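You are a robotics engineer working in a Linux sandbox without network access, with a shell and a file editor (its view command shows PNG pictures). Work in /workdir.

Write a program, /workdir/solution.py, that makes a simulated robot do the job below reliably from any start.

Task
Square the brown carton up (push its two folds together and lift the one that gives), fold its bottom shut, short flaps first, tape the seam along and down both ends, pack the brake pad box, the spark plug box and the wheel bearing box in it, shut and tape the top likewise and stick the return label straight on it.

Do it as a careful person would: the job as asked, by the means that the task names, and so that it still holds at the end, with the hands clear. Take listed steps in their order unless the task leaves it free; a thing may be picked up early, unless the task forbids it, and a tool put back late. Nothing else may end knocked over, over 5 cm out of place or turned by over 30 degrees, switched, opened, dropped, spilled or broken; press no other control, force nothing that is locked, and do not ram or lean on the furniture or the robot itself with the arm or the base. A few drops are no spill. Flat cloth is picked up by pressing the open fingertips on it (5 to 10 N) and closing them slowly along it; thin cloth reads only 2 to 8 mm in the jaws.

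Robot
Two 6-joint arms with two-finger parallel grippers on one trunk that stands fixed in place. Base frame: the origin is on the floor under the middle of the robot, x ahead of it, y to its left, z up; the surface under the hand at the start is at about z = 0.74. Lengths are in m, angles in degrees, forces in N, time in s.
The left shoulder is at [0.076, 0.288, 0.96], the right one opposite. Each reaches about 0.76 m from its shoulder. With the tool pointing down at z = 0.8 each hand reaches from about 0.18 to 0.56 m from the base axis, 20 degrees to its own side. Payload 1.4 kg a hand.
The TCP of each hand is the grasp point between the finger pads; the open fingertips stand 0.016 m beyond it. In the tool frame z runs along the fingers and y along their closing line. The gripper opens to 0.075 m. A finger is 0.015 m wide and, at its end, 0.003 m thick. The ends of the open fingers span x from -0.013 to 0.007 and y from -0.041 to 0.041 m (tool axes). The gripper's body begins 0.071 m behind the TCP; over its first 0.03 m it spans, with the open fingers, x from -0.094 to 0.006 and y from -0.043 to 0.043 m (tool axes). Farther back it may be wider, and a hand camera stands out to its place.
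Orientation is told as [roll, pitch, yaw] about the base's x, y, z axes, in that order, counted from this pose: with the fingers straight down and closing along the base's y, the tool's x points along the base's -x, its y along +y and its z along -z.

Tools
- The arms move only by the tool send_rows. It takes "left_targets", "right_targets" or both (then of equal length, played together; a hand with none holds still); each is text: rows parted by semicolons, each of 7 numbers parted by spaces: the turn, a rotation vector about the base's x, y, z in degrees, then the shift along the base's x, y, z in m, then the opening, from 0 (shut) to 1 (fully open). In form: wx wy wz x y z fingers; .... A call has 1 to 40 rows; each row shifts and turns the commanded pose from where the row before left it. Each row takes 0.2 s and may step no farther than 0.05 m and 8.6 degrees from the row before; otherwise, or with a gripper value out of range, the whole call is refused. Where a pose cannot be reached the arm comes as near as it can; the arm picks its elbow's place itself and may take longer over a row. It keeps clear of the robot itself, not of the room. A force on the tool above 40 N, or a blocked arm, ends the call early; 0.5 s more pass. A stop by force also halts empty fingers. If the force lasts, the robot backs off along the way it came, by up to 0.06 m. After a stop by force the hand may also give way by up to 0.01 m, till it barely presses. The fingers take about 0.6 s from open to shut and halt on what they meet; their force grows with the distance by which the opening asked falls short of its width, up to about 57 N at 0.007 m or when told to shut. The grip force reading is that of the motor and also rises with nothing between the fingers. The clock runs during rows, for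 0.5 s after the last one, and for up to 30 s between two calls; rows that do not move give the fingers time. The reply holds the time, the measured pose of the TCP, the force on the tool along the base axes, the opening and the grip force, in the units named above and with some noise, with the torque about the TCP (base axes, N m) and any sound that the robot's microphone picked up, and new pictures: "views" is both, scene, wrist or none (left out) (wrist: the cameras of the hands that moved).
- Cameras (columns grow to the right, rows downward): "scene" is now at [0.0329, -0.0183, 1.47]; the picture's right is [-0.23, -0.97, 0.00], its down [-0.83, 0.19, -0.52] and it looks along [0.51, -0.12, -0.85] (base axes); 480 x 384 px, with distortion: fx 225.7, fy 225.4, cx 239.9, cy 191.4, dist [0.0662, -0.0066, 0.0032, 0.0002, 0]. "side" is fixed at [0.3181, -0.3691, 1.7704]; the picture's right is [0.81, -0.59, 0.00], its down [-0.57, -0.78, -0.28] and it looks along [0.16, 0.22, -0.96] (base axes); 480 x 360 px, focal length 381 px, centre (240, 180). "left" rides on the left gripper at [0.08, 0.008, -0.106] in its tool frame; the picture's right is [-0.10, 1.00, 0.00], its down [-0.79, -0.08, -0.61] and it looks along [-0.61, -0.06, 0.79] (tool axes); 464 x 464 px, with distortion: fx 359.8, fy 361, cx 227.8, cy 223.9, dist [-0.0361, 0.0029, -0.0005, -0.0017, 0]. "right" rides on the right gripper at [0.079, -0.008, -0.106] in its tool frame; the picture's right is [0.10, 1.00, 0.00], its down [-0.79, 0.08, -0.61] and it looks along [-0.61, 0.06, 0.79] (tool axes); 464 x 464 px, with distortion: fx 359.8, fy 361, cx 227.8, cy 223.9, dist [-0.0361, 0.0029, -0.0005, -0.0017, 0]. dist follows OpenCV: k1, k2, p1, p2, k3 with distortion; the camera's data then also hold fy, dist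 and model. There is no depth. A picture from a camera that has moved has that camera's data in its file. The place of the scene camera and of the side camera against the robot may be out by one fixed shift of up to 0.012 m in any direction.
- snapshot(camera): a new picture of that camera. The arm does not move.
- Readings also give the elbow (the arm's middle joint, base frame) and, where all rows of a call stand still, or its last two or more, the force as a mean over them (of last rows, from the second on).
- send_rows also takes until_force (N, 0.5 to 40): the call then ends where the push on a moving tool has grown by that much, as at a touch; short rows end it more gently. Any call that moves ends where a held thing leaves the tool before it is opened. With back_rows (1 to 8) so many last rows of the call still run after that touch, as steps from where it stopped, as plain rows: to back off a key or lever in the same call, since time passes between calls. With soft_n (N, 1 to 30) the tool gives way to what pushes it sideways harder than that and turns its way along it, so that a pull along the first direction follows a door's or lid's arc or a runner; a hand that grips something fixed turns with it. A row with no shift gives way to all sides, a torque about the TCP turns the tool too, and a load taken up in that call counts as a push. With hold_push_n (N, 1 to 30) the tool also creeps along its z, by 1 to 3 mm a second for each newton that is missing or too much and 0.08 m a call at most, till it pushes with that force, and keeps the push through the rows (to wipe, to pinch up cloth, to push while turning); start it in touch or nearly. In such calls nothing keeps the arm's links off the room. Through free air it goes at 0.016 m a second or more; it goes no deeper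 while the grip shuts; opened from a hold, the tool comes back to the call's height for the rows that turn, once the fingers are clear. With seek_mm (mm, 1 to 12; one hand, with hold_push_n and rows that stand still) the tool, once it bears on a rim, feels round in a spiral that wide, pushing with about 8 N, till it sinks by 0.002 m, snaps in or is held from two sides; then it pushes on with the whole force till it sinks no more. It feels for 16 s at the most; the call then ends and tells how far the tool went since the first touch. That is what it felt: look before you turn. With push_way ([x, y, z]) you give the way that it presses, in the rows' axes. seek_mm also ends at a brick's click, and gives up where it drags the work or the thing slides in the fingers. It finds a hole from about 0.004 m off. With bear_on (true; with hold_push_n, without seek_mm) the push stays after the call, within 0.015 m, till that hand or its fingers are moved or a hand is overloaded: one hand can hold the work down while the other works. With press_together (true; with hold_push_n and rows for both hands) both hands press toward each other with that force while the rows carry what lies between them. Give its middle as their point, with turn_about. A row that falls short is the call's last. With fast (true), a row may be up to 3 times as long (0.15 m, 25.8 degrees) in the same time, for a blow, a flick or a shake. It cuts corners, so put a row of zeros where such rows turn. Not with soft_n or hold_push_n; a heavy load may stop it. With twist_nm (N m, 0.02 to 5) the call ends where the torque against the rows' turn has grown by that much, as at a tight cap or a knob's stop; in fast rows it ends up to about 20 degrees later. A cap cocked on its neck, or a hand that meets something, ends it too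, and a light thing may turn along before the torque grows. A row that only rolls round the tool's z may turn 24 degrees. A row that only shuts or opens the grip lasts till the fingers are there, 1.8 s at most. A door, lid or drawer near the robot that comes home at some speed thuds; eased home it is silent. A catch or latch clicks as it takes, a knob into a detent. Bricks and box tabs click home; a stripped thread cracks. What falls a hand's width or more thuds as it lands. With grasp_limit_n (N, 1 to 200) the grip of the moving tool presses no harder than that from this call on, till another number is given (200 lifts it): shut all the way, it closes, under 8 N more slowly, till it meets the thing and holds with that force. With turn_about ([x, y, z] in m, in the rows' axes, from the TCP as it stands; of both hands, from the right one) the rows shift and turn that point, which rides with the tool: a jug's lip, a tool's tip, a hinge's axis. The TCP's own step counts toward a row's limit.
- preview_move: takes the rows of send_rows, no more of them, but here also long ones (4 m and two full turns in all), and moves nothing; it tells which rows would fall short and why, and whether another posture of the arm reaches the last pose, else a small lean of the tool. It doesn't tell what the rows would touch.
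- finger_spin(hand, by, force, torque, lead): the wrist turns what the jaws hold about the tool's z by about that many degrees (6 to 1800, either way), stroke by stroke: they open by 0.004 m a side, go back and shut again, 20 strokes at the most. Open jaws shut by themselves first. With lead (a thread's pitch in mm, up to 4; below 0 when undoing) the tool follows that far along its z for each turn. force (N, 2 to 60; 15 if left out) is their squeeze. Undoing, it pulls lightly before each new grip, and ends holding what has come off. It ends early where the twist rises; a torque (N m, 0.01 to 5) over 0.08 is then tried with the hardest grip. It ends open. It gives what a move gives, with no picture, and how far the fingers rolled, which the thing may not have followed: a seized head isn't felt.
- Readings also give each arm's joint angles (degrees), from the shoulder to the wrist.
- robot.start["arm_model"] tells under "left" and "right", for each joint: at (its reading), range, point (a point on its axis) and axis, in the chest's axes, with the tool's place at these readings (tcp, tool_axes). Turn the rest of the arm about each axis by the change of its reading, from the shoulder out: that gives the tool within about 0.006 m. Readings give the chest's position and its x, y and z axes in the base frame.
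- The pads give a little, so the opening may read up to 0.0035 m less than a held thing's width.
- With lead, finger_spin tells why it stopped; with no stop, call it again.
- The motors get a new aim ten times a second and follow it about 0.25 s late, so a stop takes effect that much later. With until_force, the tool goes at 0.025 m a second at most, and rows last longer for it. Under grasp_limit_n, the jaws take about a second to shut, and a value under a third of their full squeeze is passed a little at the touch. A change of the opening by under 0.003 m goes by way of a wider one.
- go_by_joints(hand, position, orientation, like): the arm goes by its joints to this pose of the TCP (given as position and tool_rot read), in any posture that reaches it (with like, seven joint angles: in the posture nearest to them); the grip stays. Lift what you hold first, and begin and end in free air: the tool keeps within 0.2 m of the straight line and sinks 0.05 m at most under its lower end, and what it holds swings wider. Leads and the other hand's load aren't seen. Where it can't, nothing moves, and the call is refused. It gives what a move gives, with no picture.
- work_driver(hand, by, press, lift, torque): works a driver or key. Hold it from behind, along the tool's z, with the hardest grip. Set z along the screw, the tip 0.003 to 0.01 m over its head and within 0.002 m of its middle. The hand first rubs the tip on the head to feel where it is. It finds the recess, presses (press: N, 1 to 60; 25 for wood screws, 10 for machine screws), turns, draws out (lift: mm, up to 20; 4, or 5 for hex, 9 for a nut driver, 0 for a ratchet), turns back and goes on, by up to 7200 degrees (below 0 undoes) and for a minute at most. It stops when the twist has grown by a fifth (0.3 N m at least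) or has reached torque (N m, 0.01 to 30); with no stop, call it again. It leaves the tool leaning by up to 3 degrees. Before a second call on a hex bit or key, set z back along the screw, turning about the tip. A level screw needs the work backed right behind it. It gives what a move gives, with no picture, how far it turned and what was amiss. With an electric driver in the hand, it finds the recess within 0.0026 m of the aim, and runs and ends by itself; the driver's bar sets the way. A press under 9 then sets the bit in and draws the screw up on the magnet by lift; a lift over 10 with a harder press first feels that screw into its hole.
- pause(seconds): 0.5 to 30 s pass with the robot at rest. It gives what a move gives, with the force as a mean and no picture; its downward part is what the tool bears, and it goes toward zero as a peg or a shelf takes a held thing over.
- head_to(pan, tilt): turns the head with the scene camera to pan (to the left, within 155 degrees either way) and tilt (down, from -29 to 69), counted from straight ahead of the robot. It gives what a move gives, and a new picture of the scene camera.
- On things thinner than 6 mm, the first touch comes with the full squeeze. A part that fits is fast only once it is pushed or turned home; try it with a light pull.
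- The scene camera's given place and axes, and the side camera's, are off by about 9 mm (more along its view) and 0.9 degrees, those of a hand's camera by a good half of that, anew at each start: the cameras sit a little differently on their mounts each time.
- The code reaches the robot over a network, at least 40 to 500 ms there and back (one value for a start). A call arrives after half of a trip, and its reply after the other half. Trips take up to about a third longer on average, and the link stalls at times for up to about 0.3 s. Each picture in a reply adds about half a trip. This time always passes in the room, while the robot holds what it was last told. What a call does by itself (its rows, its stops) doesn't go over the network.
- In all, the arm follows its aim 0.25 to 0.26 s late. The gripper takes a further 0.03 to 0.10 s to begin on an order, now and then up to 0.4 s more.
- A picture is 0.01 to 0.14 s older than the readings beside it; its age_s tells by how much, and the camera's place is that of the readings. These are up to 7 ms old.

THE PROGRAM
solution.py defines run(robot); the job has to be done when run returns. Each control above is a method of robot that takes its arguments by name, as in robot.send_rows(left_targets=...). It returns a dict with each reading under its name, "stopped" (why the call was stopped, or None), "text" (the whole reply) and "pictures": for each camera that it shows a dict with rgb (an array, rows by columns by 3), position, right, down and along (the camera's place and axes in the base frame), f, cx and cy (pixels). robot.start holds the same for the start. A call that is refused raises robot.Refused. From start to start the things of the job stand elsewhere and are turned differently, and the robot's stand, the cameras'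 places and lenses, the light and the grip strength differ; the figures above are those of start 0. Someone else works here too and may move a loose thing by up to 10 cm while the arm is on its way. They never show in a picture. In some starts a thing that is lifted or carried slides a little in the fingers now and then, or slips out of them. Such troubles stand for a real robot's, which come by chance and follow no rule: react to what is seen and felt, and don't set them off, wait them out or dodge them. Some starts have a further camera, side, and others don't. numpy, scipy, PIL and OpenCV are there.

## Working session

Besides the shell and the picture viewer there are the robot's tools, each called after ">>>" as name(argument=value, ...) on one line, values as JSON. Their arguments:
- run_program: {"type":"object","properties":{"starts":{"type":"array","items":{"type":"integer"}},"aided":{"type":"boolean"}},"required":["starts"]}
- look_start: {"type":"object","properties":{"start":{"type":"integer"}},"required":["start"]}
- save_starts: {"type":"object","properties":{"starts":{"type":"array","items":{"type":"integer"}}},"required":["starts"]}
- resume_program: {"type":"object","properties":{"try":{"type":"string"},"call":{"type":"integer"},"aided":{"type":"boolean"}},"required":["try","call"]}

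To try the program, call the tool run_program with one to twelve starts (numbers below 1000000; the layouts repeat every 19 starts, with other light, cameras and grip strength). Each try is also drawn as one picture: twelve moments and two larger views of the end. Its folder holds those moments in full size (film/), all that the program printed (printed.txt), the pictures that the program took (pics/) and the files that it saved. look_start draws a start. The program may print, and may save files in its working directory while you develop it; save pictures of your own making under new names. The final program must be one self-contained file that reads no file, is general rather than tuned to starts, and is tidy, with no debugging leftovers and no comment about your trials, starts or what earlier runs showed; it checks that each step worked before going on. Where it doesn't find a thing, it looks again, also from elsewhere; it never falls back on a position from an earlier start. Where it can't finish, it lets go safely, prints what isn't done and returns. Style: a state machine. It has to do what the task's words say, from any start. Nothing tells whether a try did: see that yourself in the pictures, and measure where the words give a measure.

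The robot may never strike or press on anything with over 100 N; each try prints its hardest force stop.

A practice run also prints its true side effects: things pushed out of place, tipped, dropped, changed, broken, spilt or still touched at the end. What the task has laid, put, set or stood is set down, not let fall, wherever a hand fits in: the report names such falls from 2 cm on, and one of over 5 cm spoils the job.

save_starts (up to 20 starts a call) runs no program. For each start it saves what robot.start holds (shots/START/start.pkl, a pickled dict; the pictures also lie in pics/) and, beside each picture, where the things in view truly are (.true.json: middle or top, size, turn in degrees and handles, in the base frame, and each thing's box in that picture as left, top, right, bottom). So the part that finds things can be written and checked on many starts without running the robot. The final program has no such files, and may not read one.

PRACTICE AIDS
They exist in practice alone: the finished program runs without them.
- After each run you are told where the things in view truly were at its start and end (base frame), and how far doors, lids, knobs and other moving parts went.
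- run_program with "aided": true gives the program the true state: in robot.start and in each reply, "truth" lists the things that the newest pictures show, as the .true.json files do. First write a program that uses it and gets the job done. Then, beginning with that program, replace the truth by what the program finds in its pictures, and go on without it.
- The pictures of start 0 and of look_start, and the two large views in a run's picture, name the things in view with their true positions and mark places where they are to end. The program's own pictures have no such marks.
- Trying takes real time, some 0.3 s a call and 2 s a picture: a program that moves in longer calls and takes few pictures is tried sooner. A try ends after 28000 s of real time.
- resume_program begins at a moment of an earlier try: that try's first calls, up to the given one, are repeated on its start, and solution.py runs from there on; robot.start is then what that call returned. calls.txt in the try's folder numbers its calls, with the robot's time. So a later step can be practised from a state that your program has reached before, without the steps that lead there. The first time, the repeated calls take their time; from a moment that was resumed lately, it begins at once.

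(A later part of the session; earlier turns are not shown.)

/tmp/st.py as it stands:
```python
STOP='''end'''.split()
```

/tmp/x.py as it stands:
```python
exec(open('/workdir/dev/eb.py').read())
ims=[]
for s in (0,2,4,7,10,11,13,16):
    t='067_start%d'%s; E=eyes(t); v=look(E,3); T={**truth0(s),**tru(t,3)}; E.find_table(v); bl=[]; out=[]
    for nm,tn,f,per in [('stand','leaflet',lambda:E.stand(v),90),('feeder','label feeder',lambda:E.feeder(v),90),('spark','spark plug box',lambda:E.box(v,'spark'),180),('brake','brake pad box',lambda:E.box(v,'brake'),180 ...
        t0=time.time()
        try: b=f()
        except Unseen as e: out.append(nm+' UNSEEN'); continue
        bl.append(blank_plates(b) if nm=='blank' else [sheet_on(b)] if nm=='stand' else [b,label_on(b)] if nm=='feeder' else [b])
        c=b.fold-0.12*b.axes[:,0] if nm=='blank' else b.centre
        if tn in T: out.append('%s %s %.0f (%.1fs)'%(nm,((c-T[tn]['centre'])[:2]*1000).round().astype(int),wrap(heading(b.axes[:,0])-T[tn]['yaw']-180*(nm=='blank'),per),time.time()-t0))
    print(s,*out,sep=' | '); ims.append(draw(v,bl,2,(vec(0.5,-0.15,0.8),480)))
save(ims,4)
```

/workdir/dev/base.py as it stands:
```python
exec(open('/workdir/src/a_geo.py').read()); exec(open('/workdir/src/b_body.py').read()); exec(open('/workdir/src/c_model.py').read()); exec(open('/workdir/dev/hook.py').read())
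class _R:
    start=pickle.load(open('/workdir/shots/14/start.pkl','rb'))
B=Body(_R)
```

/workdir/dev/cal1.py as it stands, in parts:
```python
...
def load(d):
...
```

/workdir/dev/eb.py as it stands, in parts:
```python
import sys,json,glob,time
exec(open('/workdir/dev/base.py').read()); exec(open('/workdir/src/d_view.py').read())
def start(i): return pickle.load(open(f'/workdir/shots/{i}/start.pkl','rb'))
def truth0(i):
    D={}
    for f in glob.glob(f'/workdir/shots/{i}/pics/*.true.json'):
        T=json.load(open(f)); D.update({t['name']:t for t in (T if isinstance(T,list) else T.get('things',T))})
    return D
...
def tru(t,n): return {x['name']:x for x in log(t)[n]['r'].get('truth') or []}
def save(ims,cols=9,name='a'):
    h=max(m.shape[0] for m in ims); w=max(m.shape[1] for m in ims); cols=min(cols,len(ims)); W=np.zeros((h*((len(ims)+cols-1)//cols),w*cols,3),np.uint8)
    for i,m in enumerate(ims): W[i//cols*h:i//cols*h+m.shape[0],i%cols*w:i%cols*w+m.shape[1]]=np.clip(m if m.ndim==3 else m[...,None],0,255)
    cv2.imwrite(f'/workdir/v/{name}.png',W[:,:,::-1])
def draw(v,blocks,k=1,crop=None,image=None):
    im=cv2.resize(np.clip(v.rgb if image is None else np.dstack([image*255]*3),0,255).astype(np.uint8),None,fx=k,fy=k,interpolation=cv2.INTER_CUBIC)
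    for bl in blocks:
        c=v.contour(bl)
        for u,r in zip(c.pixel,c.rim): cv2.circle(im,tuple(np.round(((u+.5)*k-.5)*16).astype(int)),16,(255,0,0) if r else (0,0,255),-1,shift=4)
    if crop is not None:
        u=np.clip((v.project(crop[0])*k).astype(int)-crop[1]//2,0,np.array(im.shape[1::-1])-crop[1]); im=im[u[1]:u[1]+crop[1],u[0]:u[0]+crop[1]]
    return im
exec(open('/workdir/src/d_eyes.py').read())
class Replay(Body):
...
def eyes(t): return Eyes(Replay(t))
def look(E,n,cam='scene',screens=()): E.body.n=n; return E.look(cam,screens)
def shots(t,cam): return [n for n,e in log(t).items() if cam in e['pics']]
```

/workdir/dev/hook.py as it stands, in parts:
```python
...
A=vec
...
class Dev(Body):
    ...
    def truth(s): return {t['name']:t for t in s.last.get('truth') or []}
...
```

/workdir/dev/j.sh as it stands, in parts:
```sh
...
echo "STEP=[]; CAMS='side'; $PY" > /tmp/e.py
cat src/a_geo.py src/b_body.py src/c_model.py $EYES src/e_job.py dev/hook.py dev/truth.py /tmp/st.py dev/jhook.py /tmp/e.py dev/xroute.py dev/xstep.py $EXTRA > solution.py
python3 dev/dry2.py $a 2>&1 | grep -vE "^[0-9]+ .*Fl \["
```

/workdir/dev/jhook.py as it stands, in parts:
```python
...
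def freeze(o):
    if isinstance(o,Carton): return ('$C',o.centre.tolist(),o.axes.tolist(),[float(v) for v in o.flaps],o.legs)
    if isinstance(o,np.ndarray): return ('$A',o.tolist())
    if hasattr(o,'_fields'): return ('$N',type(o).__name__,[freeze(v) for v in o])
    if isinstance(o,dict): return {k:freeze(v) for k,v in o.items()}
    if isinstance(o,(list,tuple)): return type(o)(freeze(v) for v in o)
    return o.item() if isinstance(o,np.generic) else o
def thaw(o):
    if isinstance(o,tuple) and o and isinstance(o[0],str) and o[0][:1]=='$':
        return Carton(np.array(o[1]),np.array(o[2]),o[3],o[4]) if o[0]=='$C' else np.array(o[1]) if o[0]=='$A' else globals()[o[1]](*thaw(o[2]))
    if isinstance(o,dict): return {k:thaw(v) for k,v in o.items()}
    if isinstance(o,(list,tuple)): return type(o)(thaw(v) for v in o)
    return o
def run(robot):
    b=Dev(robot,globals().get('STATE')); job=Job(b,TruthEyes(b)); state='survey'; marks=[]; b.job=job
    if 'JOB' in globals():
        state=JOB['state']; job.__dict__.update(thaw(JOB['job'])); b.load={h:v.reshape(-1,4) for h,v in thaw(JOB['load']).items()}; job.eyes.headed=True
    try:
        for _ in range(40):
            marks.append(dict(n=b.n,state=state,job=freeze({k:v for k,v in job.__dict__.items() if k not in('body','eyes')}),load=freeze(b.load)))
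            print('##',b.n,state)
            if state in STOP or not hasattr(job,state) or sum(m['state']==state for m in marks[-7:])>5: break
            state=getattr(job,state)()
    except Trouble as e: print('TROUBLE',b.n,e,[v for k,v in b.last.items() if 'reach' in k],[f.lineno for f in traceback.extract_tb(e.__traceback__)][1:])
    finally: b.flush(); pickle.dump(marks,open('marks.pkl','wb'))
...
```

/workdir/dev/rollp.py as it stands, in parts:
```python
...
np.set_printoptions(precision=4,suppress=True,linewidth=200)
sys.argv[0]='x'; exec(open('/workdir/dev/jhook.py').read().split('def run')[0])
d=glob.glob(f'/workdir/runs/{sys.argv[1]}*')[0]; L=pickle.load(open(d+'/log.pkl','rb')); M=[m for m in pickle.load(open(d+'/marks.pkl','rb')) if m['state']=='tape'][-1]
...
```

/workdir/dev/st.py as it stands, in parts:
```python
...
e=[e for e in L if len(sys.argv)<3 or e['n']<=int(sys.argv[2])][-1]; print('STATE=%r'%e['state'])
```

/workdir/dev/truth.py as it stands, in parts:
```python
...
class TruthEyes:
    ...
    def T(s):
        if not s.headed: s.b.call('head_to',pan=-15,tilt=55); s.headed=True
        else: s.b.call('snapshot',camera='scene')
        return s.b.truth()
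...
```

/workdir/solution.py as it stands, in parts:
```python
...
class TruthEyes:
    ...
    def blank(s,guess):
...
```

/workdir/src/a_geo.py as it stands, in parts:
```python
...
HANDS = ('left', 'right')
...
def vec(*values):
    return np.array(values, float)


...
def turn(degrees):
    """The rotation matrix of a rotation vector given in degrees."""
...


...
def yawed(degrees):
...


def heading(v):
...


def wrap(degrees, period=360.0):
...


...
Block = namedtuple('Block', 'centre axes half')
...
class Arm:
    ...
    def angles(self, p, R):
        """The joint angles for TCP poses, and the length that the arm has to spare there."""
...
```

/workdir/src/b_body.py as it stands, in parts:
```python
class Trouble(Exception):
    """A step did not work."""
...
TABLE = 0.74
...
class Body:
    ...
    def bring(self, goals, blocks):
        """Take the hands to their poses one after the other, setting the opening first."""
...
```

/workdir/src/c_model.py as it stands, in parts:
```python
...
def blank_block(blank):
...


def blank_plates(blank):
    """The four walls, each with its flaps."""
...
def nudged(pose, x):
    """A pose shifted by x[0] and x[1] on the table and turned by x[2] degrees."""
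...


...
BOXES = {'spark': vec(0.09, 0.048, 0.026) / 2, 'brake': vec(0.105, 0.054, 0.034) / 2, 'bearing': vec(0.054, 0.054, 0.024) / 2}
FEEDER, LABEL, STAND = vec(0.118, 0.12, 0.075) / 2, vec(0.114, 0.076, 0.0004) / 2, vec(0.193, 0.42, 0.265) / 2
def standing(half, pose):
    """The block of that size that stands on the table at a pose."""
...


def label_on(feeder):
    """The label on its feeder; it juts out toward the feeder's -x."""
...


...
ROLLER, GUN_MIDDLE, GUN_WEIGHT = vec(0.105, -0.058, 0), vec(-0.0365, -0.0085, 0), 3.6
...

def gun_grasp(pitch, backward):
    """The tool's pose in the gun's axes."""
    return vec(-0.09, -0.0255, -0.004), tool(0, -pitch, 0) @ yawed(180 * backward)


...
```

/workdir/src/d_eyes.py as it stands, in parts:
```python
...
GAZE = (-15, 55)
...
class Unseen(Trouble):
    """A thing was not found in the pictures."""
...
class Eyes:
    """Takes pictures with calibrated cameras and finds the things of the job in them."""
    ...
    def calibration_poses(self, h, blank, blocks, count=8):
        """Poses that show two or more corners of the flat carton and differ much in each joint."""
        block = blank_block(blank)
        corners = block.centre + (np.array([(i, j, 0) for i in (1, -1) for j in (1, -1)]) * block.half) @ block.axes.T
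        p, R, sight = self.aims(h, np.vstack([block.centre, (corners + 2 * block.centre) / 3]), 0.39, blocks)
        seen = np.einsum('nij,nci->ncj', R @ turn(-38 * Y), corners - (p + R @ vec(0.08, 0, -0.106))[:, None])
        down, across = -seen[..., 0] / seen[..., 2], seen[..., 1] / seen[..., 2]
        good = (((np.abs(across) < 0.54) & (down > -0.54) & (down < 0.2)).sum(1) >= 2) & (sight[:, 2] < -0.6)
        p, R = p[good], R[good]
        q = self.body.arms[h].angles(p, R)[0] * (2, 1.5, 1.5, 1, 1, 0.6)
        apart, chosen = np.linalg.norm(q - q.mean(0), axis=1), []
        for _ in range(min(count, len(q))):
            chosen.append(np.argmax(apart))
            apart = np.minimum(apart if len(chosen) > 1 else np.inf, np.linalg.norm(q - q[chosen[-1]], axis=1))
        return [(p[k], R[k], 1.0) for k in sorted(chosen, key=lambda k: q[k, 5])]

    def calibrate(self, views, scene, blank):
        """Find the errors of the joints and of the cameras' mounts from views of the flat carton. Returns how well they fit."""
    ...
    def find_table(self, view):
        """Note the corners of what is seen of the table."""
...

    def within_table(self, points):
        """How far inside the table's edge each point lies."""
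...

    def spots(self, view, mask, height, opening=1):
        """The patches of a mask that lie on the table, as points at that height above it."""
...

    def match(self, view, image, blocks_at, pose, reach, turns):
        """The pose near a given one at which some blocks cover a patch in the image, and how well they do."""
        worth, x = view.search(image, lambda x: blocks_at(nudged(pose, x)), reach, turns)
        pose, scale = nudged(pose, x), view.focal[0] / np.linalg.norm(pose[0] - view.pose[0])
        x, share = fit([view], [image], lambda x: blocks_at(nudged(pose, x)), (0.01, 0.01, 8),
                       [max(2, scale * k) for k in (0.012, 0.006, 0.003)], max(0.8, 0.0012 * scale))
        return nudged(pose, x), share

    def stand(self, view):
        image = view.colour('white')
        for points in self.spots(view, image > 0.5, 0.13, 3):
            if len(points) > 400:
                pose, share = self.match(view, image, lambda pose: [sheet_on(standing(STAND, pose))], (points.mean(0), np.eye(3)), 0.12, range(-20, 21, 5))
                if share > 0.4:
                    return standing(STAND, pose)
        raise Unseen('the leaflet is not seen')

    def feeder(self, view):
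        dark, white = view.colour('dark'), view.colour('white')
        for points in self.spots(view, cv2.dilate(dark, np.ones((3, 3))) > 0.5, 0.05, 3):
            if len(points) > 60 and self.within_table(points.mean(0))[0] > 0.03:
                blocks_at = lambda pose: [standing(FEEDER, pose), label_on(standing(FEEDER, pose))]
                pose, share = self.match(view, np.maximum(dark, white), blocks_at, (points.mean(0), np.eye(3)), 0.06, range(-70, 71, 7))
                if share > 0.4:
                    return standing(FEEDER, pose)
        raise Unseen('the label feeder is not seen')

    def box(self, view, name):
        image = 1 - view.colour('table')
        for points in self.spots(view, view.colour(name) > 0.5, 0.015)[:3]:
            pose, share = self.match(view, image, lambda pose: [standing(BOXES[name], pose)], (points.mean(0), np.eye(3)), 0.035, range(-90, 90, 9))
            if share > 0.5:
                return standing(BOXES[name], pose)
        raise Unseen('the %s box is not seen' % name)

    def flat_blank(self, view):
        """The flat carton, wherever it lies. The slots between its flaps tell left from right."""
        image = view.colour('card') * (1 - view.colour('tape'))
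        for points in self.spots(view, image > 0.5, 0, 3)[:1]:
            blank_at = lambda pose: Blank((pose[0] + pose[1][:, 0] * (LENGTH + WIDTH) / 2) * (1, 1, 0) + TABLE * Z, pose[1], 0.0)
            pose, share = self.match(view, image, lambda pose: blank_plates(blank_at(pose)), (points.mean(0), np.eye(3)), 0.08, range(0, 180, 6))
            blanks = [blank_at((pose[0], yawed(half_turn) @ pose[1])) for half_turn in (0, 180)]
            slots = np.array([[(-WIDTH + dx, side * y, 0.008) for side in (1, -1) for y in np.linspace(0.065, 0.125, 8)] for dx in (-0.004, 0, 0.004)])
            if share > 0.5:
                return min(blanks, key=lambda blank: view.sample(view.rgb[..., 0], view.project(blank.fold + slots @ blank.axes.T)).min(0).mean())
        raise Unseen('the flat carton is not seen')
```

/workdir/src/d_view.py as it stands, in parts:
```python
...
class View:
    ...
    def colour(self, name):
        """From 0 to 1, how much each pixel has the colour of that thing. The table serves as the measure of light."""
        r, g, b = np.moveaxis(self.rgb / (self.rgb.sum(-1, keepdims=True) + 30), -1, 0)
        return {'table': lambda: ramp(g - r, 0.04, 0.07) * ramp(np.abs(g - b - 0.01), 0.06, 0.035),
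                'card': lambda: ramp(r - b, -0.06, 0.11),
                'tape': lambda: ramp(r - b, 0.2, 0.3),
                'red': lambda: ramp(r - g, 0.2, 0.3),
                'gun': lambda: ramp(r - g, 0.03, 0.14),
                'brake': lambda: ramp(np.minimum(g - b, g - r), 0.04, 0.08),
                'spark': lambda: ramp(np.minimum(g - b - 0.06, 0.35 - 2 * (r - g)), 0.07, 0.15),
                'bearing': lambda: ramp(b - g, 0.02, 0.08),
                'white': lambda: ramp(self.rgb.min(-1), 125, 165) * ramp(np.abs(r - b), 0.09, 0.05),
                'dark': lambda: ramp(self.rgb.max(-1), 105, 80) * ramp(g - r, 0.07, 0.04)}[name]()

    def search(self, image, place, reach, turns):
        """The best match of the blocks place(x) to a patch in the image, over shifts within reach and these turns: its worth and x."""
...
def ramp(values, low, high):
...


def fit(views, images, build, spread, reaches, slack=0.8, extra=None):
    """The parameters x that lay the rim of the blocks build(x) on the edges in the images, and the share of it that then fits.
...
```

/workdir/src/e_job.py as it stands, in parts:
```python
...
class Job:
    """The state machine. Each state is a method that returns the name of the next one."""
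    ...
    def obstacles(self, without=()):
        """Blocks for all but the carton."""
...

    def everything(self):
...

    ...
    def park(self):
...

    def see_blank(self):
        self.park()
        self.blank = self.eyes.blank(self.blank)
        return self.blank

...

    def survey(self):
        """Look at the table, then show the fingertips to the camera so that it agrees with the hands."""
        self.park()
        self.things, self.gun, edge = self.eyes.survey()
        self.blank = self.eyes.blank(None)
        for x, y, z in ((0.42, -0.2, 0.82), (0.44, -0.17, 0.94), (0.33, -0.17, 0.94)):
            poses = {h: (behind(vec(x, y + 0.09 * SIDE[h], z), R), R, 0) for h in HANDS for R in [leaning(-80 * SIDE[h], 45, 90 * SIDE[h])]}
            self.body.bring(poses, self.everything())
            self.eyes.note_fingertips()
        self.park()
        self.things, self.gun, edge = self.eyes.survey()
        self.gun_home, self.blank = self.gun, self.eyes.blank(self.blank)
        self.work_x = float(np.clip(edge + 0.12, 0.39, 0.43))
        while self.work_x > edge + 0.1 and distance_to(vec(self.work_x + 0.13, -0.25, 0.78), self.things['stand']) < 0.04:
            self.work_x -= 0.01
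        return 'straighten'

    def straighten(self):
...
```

View /workdir/v/a.png

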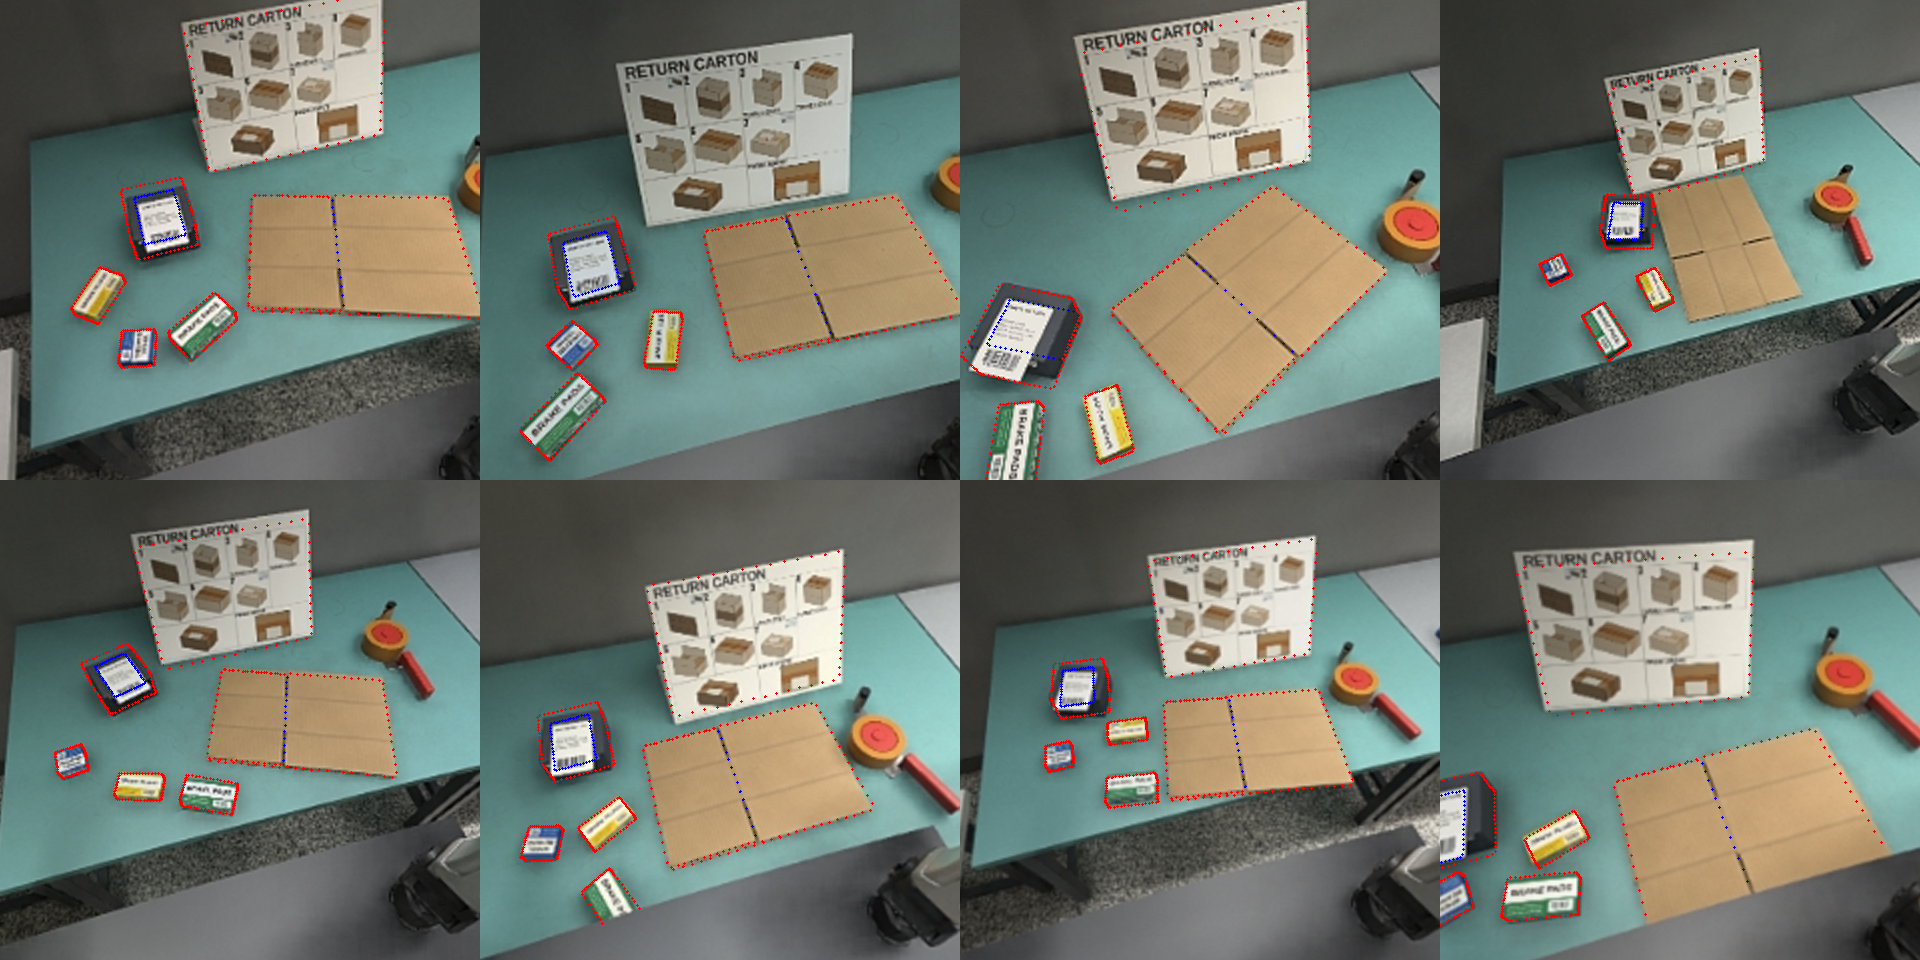

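```bash
cd /workdir && python3 - <<'E'
s=open('src/d_view.py').read()
s=s.replace("ramp(self.rgb.min(-1), 125, 165) * ramp(np.abs(r - b), 0.09, 0.05)","ramp(self.rgb.min(-1), 100, 145) * ramp(np.abs(r - b), 0.09, 0.05)")
open('src/d_view.py','w').write(s)
s=open('src/c_model.py').read()
s=s.replace('''def gun_grasp(''','''def gun_red_parts(gun):
    """The handle, and an octagon for the cap of the hub."""
    cap = [Block(gun[0], gun[1] @ yawed(angle), vec(CR, CR * 0.414, 0.001))._replace(centre=gun[0] + 0.029 * Z) for angle in (0, 45, 90, 135)]
    return [Block(gun[0] + gun[1] @ vec(HU, -0.0255, 0), gun[1], vec(HL, HW, HH))] + cap
CR,HU,HL,HW,HH=0.033,-0.137,0.052,0.011,0.017


def gun_grasp(''')
open('src/c_model.py','w').write(s)
s=open('src/d_eyes.py').read()
s=s.replace('''    def match(self, view, image, blocks_at, pose, reach, turns):''','''    def match(self, view, image, blocks_at, pose, reach, turns, slack=0.0015):''')
s=s.replace("max(0.8, 0.0012 * scale))","max(0.8, slack * scale))")
s=s.replace("0.08, range(0, 180, 6))","0.08, range(0, 180, 6), 0.006)")
s=s.replace("0.12, range(-20, 21, 5))","0.12, range(-20, 21, 5), 0.006)")
a=s.index("    def feeder("); b=s.index("    def box(")
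s=s[:a]+'''    def feeder(self, view):
        """The feeder is the dark thing on the table; the label on it tells its pose."""
        image = cv2.morphologyEx(view.colour('white'), cv2.MORPH_CLOSE, np.ones((3, 3)))
        for points in self.spots(view, cv2.dilate(view.colour('dark'), np.ones((3, 3))) > 0.5, 0.06, 3):
            if len(points) > 60 and self.within_table(points.mean(0))[0] > 0.03:
                pose, share = self.match(view, image, lambda pose: [label_on(standing(FEEDER, pose))], (points.mean(0), np.eye(3)), 0.05, range(-70, 71, 7))
                if share > 0.5:
                    return standing(FEEDER, pose)
        raise Unseen('the label feeder is not seen')

    def gun(self, view):
        """The tape gun, lying on either side."""
        image, found = view.colour('red'), []
        for points in self.spots(view, image > 0.5, 0.04, 2)[:2]:
            for axes in (np.eye(3), turn(180 * X)):
                found.append(self.match(view, image, gun_red_parts, (points.mean(0) * (1, 1, 0) + (TABLE + 0.029) * Z, axes), 0.15, range(0, 360, 6)))
        gun, share = max(found, key=lambda match: match[1], default=(None, 0))
        if share < 0.6:
            raise Unseen('the tape gun is not seen')
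        return gun

'''+s[b:]
open('src/d_eyes.py','w').write(s)
s=open('/tmp/x.py').read()
s=s.replace("('blank','brown","('gun','red tape gun',lambda:E.gun(v),360),('blank','brown").replace("bl.append(blank_plates(b)","bl.append(gun_red_parts(b) if nm=='gun' else blank_plates(b)").replace("c=b.fold","c=b[0]+b[1]@GUN_MIDDLE if nm=='gun' else b.fold").replace("heading(b.axes[:,0])","heading(b[1][:,0])")
s=s.replace("ims.append(draw(v,bl,2,(vec(0.5,-0.15,0.8),480)))","ims.append(draw(v,bl,3,(vec(0.45,-0.55,0.8),300))); ims.append(draw(v,bl,3,(bl[1][0].centre,300)))").replace("save(ims,4)","save(ims,6)")
open('/tmp/x.py','w').write(s)
E
python3 /tmp/x.py | cut -c1-420
```

```text
0 | feeder [-16  -7] 0 (0.1s) | spark [-18 -11] 1 (0.1s) | brake [-10 -10] -0 (0.1s) | bearing [-13 -10] 2 (0.1s) | gun [  3 -16] 13 (0.7s) | blank [ -9 -11] 1 (0.2s)
2 | stand [  0 -17] -0 (0.2s) | feeder [  9 -13] -1 (0.3s) | spark [  4 -11] -5 (0.2s) | brake [ 8 -8] -1 (0.1s) | bearing [11 -9] -1 (0.1s) | gun UNSEEN | blank [  2 -16] -0 (0.4s)
4 | feeder [ 6 14] 1 (0.1s) | spark [ 6 14] -3 (0.1s) | brake [ 8 14] 2 (0.1s) | bearing [ 6 13] 1 (0.1s) | gun UNSEEN | blank [ 9 14] 1 (0.2s)
7 | feeder [ 14 -14] -0 (0.2s) | spark [ 10 -16] 6 (0.1s) | brake [ 11 -15] 1 (0.1s) | bearing [  9 -14] 2 (0.2s) | gun [ 22 -22] -1 (1.2s) | blank UNSEEN
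10 | spark [24  4] 3 (0.2s) | brake [27  2] -3 (0.2s) | bearing [30  8] -1 (0.1s) | blank [24  1] 0 (0.3s)
11 | stand [47 15] -4 (0.3s) | feeder [13 18] 0 (0.2s) | spark [13 17] -2 (0.1s) | brake [14 13] 6 (0.1s) | bearing [13 16] 3 (0.1s) | gun UNSEEN | blank [15 17] 1 (0.2s)
13 | spark [ 1 -6] -1 (0.3s) | brake [-6 -1] -1 (0.3s) | bearing [ 5 -2] 1 (0.2s) | gun UNSEEN | blank [-4 -4] -0 (0.2s)
16 | stand [0 3] 1 (0.1s) | feeder [ 1 13] 1 (0.1s) | spark [1 6] 5 (0.1s) | brake [ 2 10] -1 (0.1s) | bearing [ 2 13] -1 (0.1s) | gun [10 -7] 7 (0.6s) | blank [8 0] 1 (0.2s)
```

View /workdir/v/a.png

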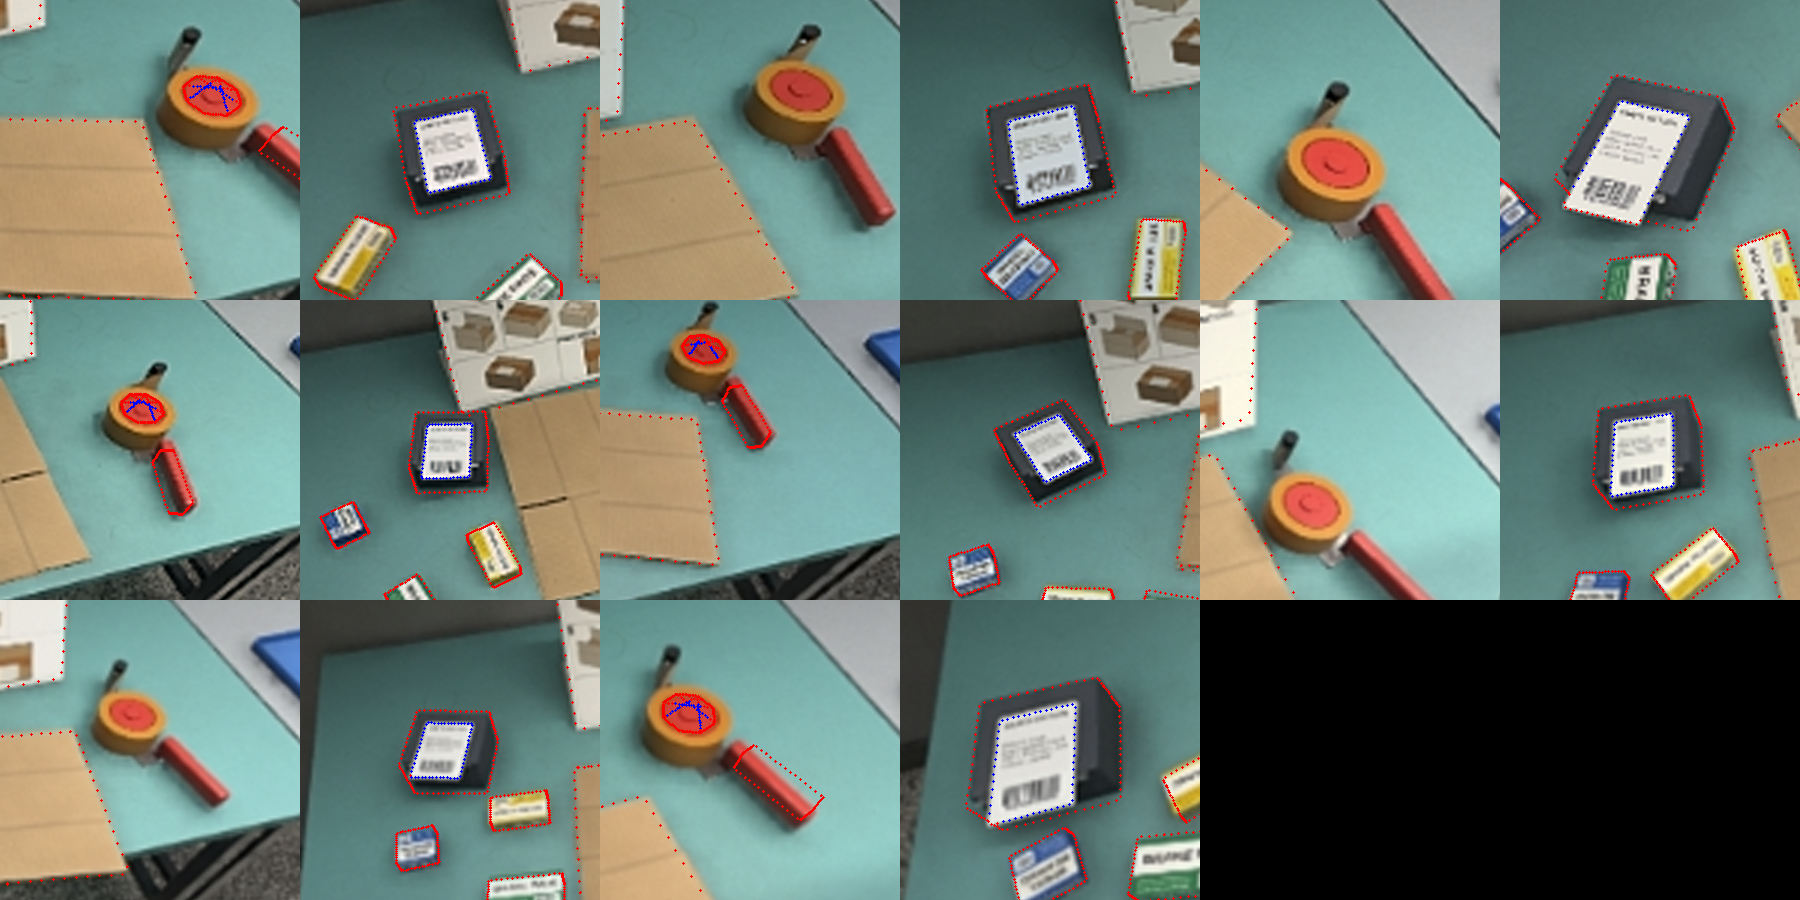

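```bash
cd /workdir && cat > /tmp/y.py <<'E'
exec(open('/workdir/dev/eb.py').read())
t='067_start7'; E=eyes(t); v=look(E,3); E.find_table(v)
image = v.colour('card') * (1 - v.colour('tape'))
print([(len(p),p.mean(0)) for p in E.spots(v,image>0.5,0,3)[:3]])
ims=[image*255,v.colour('tape')*255,v.colour('red')*255]
for s in (0,2,7,13,16):
    t='067_start%d'%s; E=eyes(t)
    for n in shots(t,'right')[:2]:
        v=look(E,n,'right'); T={**truth0(s),**tru(t,3),**tru(t,n)}
        if 'red tape gun' not in T: continue
        g=T['red tape gun']; G=yawed(g['yaw']); gun=(A(*g['centre'])-G@GUN_MIDDLE,G)
        def build(x):
            global CR,HU,HL,HW,HH
            CR,HU,HL,HW,HH=A(0.034,-0.128,0.06,0.011,0.017)+x[3:8]
            return gun_red_parts(nudged(gun,x))
        im=v.colour('red')
        w,x0=v.search(im,lambda x:build(np.r_[x,np.zeros(5)]),0.03,range(-9,10,3)); gun=nudged(gun,x0)
        x,sh=fit([v],[im],build,[.01,.01,3]+[0.004]*5,(20,10,5),2); bl=build(x)
        print(s,n,sh,x0,x[:3],A(CR,HU,HL,HW,HH)); ims.append(draw(v,[bl]))
save(ims,4)
E
python3 /tmp/y.py | cut -c1-420
```

```text
[(6606, array([ 0.7563, -0.2669,  0.74  ])), (142, array([ 0.4147, -0.0722,  0.74  ]))]
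0 9 0.0 [0. 0. 0.] [0. 0. 0.] [ 0.034 -0.128  0.06   0.011  0.017]
0 23 0.967741935483871 [ 0.0217 -0.0134  3.    ] [ 0.0077  0.0006 -2.8398] [ 0.0413 -0.1292  0.0588  0.0095  0.0175]
2 9 0.0 [0. 0. 0.] [0. 0. 0.] [ 0.034 -0.128  0.06   0.011  0.017]
2 23 0.8432835820895522 [-0.0168 -0.0016 -3.    ] [-0.0063  0.0018 -1.1535] [ 0.0283 -0.1286  0.0594  0.0085  0.0177]
7 9 0.0 [0. 0. 0.] [0. 0. 0.] [ 0.034 -0.128  0.06   0.011  0.017]
7 23 0.9923664122137404 [-0.0022  0.0089  0.    ] [-0.0043 -0.0045 -1.4704] [ 0.031  -0.1235  0.0645  0.0085  0.0243]
13 9 0.0 [0. 0. 0.] [0. 0. 0.] [ 0.034 -0.128  0.06   0.011  0.017]
13 23 0.9552238805970149 [-0.0092 -0.0095  0.    ] [-0.0025 -0.0001 -1.2453] [ 0.0322 -0.1233  0.0647  0.0093  0.0224]
16 9 0.0 [0. 0. 0.] [0. 0. 0.] [ 0.034 -0.128  0.06   0.011  0.017]
```

View /workdir/v/a.png

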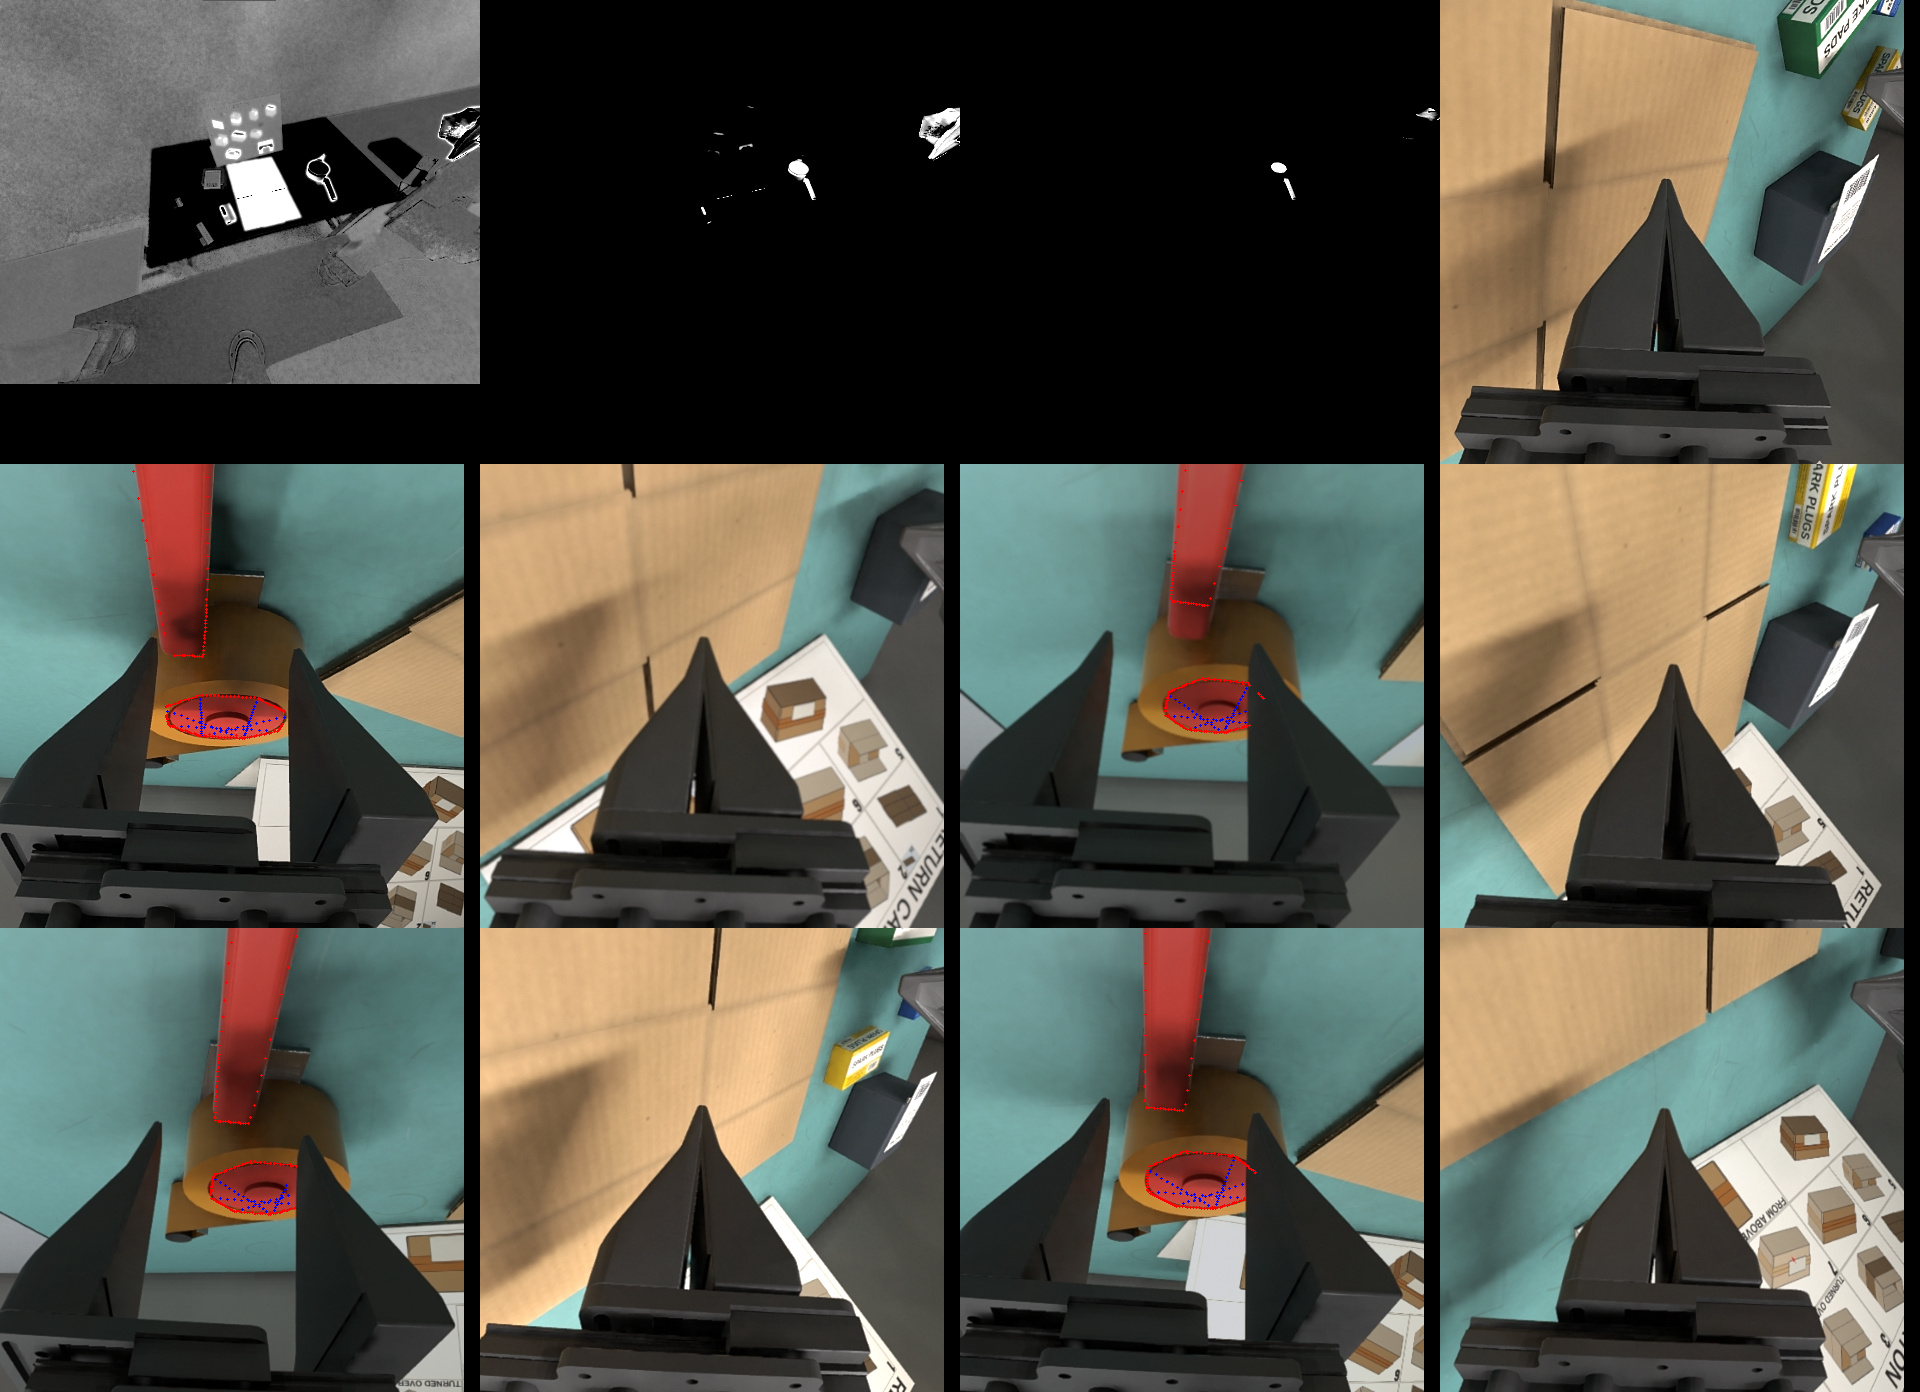

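```bash
cd /workdir && python3 - <<'E'
s=open('src/c_model.py').read()
s=s.replace("CR,HU,HL,HW,HH=0.033,-0.137,0.052,0.011,0.017","CR,HU,HL,HW,HH=0.035,-0.127,0.062,0.0105,0.017")
open('src/c_model.py','w').write(s)
s=open('src/d_eyes.py').read()
s=s.replace("for points in self.spots(view, image > 0.5, 0, 3)[:1]:","for points in self.spots(view, image > 0.9, 0, 3)[:1]:")
open('src/d_eyes.py','w').write(s)
s=open('src/e_job.py').read()
a=s.index("    def survey(self):"); b=s.index("        self.work_x = float(")
s=s[:a]+'''    def survey(self):
        """Look at the table, then show the flat carton to the hands' cameras so that the arms and all cameras agree."""
        body, eyes = self.body, self.eyes
        self.park()
        self.see_all(eyes.look())
        views = []
        for h in HANDS:
            for pose in eyes.calibration_poses(h, self.blank, self.everything()):
                body.bring({h: pose}, self.everything())
                views.append(eyes.look(h, self.obstacles()))
            self.park()
        scene = eyes.look()
        if np.linalg.norm(eyes.flat_blank(scene).fold - self.blank.fold) > 0.006 or eyes.calibrate(views, scene, self.blank) < 0.6:
            raise Trouble('the cameras could not be calibrated')
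        self.see_all(eyes.look())
        self.gun_home, edge = self.gun, eyes.table[:, 0, 0][np.abs(eyes.table[:, 0, 1]) < 0.7].min()
'''+s[b:]
s=s.replace('''    def see_blank(self):''','''    def see_all(self, view):
        eyes = self.eyes
        eyes.find_table(view)
        self.things = {'stand': eyes.stand(view), 'feeder': eyes.feeder(view), **{name: eyes.box(view, name) for name in BOXES}}
        self.gun, self.blank = eyes.gun(view), eyes.flat_blank(view)

    def see_blank(self):''')
open('src/e_job.py','w').write(s)

s=open('dev/jhook.py').read()
s=s.replace("job=Job(b,TruthEyes(b))","job=Job(b,Eyes(b))")
s=s.replace("job.eyes.headed=True","job.eyes.gaze=GAZE; job.eyes.mounts=thaw(JOB['mounts']); job.eyes.table=np.float32(JOB['table']); [b.arms[h].calibrate(np.array(JOB['errors'][h])) for h in HANDS]; b.random=np.random.default_rng(JOB['n'])")
s=s.replace("load=freeze(b.load)))","load=freeze(b.load),mounts=freeze(job.eyes.mounts),table=None if job.eyes.table is None else job.eyes.table.tolist(),errors={h:b.arms[h].errors.tolist() for h in HANDS}))")
s=s.replace("            state=getattr(job,state)()\n","            state=getattr(job,state)()\n")
s+='''
NAMES={'stand':('leaflet',90),'feeder':('label feeder',90),'spark':('spark plug box',180),'brake':('brake pad box',180),'bearing':('wheel bearing box',90)}
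def versus(job):
    T={**{t['name']:t for t in job.body.robot.start.get('truth') or []},**job.body.truth()}; out=[]
    L=[(n,b.centre,heading(b.axes[:,0]),*NAMES[n]) for n,b in job.things.items()]
    if job.gun: L.append(('gun',job.gun[0]+job.gun[1]@GUN_MIDDLE,heading(job.gun[1][:,0]),'red tape gun',360))
    if job.blank: L.append(('blank',job.blank.fold-0.12*job.blank.axes[:,0],heading(-job.blank.axes[:,0]),'brown carton',360))
    print('   vs',*['%s %s %.0f'%(n,((c-T[tn]['centre'])[:2]*1000).round().astype(int),wrap(hd-T[tn]['yaw'],per)) for n,c,hd,tn,per in L if tn in T],sep='|')
_sa=Job.see_all
def see_all(s,v): _sa(s,v); s.eyes.mounts['scene'].any() and versus(s)
Job.see_all=see_all
'''
open('dev/jhook.py','w').write(s)
E
cat > dev/j.sh <<'E'
#!/bin/bash
# j.sh TRY CALL [STOP states] | j.sh - START [STOP]; PY="python appended", job state = last mark <= CALL
cd /workdir; t=$1; c=$2; echo "STOP='''$3'''.split()" > /tmp/st.py
if [ $t = - ]; then a=$c; else python3 dev/st.py $t $c >> /tmp/st.py; a="$t $c"
python3 -c "
import pickle,glob;print('JOB=%r'%[m for m in pickle.load(open(glob.glob('runs/${t}*/marks.pkl')[0],'rb')) if m['n']<=$c][-1])" >> /tmp/st.py; fi
echo "STEP=[]; CAMS='side'; $PY" > /tmp/e.py
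cat src/a_geo.py src/b_body.py src/c_model.py src/d_view.py src/d_eyes.py src/e_job.py dev/hook.py /tmp/st.py dev/jhook.py /tmp/e.py dev/xroute.py dev/xstep.py $EXTRA > solution.py
python3 -m pyflakes solution.py 2>/dev/null | grep -i undefined
python3 -c "compile(open('solution.py').read(),'s','exec')"
E
cat dev/st.py; dev/j.sh - 0 straighten; python3 /tmp/x.py | cut -c1-300; cat > /tmp/y.py <<'E'
exec(open('/workdir/dev/eb.py').read())
for s in (0,7,11,16):
    t='067_start%d'%s; E=eyes(t); v=look(E,3); E.find_table(v); b=E.flat_blank(v); bl=[E.stand(v),E.feeder(v),blank_block(b)]; E.body.opening={h:1 for h in HANDS}
    for h in HANDS:
        t0=time.time(); P=E.calibration_poses(h,b,bl); q=np.degrees([E.body.arms[h].angles(*p[:2])[0] for p in P]); print(s,h,len(P),q.min(0).round(),q.max(0).round(),round(time.time()-t0,1))
E
python3 /tmp/y.py
```

```text
import sys,pickle,glob
L=pickle.load(open(glob.glob(f'/workdir/runs/{sys.argv[1]}_*/log.pkl')[0],'rb'))
e=[e for e in L if len(sys.argv)<3 or e['n']<=int(sys.argv[2])][-1]; print('STATE=%r'%e['state'])
0 | feeder [-16  -7] 0 (0.1s) | spark [-18 -11] 1 (0.1s) | brake [-10 -10] -0 (0.1s) | bearing [-13 -10] 2 (0.1s) | gun [ -2 -10] 1 (0.6s) | blank [ -9 -11] 1 (0.2s)
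2 | stand [  0 -17] -0 (0.3s) | feeder [  9 -13] -1 (0.2s) | spark [  4 -11] -5 (0.1s) | brake [ 8 -8] -1 (0.1s) | bearing [11 -9] -1 (0.1s) | gun [ -3 -20] -3 (0.5s) | blank [  2 -16] -0 (0.1s)
4 | feeder [ 6 14] 1 (0.2s) | spark [ 6 14] -3 (0.1s) | brake [ 8 14] 2 (0.1s) | bearing [ 6 13] 1 (0.1s) | gun [11 18] -1 (1.1s) | blank [ 9 14] 1 (0.4s)
7 | feeder [ 14 -14] -0 (0.2s) | spark [ 10 -16] 6 (0.2s) | brake [ 11 -15] 1 (0.1s) | bearing [  9 -14] 2 (0.2s) | gun [ 19 -22] -1 (1.2s) | blank [ 15 -19] 0 (0.3s)
10 | spark [24  4] 3 (0.2s) | brake [27  2] -3 (0.1s) | bearing [30  8] -1 (0.1s) | blank [24  1] 0 (0.2s)
11 | stand [47 15] -4 (0.1s) | feeder [13 18] 0 (0.2s) | spark [13 17] -2 (0.1s) | brake [14 13] 6 (0.1s) | bearing [13 16] 3 (0.1s) | gun [73 17] 108 (0.7s) | blank [15 17] 1 (0.1s)
13 | spark [ 1 -6] -1 (0.2s) | brake [-6 -1] -1 (0.1s) | bearing [ 5 -2] 1 (0.1s) | gun [53 -7] 116 (0.8s) | blank [-4 -4] -0 (0.1s)
16 | stand [0 3] 1 (0.1s) | feeder [ 1 13] 1 (0.2s) | spark [1 6] 5 (0.1s) | brake [ 2 10] -1 (0.1s) | bearing [ 2 13] -1 (0.1s) | gun [ 7 -8] 8 (0.6s) | blank [8 0] 1 (0.1s)
0 left 8 [-78.  26.  26.  -3. -44. -95.] [-37.  62. 102.  76.  38.  92.] 0.1
0 right 8 [ -74.  -30.   48.   54.  -58. -106.] [ 42.  55. 129.  93.  70. 107.] 0.1
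7 left 8 [-74.  19.  27. -14. -55. -98.] [-20.  61. 122.  80.  43. 108.] 0.1
7 right 8 [ -52.  -50.   39.  -18.  -59. -109.] [ 51.  46. 150.  91.  64. 109.] 0.1
11 left 8 [ -75.  -12.   21.   14.  -56. -106.] [-18.  51. 133.  95.  27. 101.] 0.1
11 right 8 [ -61.  -43.   67.   60.  -57. -107.] [ 82.  40. 135.  93.  48.  99.] 0.1
16 left 8 [ -81.   -8.   22.  -22.  -70. -101.] [-13.  51. 133.  93.  12. 110.] 0.1
16 right 8 [ -93.  -65.   73.   83.  -41. -108.] [ 81.  16. 134.  95.  37. 109.] 0.1
```

```bash
cd /workdir && python3 - <<'E'
s=open('src/d_view.py').read()
s=s.replace("'red': lambda: ramp(r - g, 0.2, 0.3)","'red': lambda: ramp(r - 2 * g + b, 0.02, 0.2)")
open('src/d_view.py','w').write(s)
s=open('src/d_eyes.py').read()
s=s.replace("""        if share < 0.6:
            raise Unseen('the tape gun""","""        if share < 0.7:
            raise Unseen('the tape gun""")
s=s.replace("""& (sight[:, 2] < -0.6)
        p, R = p[good], R[good]
        q = self.body.arms[h].angles(p, R)[0] * (2, 1.5, 1.5, 1, 1, 0.6)
""","""& (sight[:, 2] < -0.6)
        q = self.body.arms[h].angles(p, R)[0]
        good &= (q[:, 1] > -0.4) & (np.abs(q[:, 0]) < 1.35)
        p, R, q = p[good], R[good], q[good] * (2, 1.5, 1.5, 1, 1, 0.6)
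""")
open('src/d_eyes.py','w').write(s)
E
sed -i 's/runs\/{sys.argv\[1\]}_\*/runs\/{sys.argv[1]}*/' dev/st.py
python3 /tmp/x.py | grep -o "gun[^|]*"; python3 /tmp/y.py | cut -c1-12; dev/j.sh - 0 straighten
```

```text
gun [  0 -13] 6 (0.6s) 
gun [ -2 -21] -0 (1.3s) 
gun [12 17] 2 (1.4s) 
gun [ 21 -23] 2 (0.8s) 
gun [16 23] 5 (1.4s) 
gun [-7  0] 5 (1.1s) 
gun [ 6 -5] 3 (1.1s) 
0 left 8 [-7
0 right 8 [ 
7 left 8 [-7
7 right 8 [-
11 left 8 [ 
11 right 8 [
16 left 8 [ 
16 right 8 [
```

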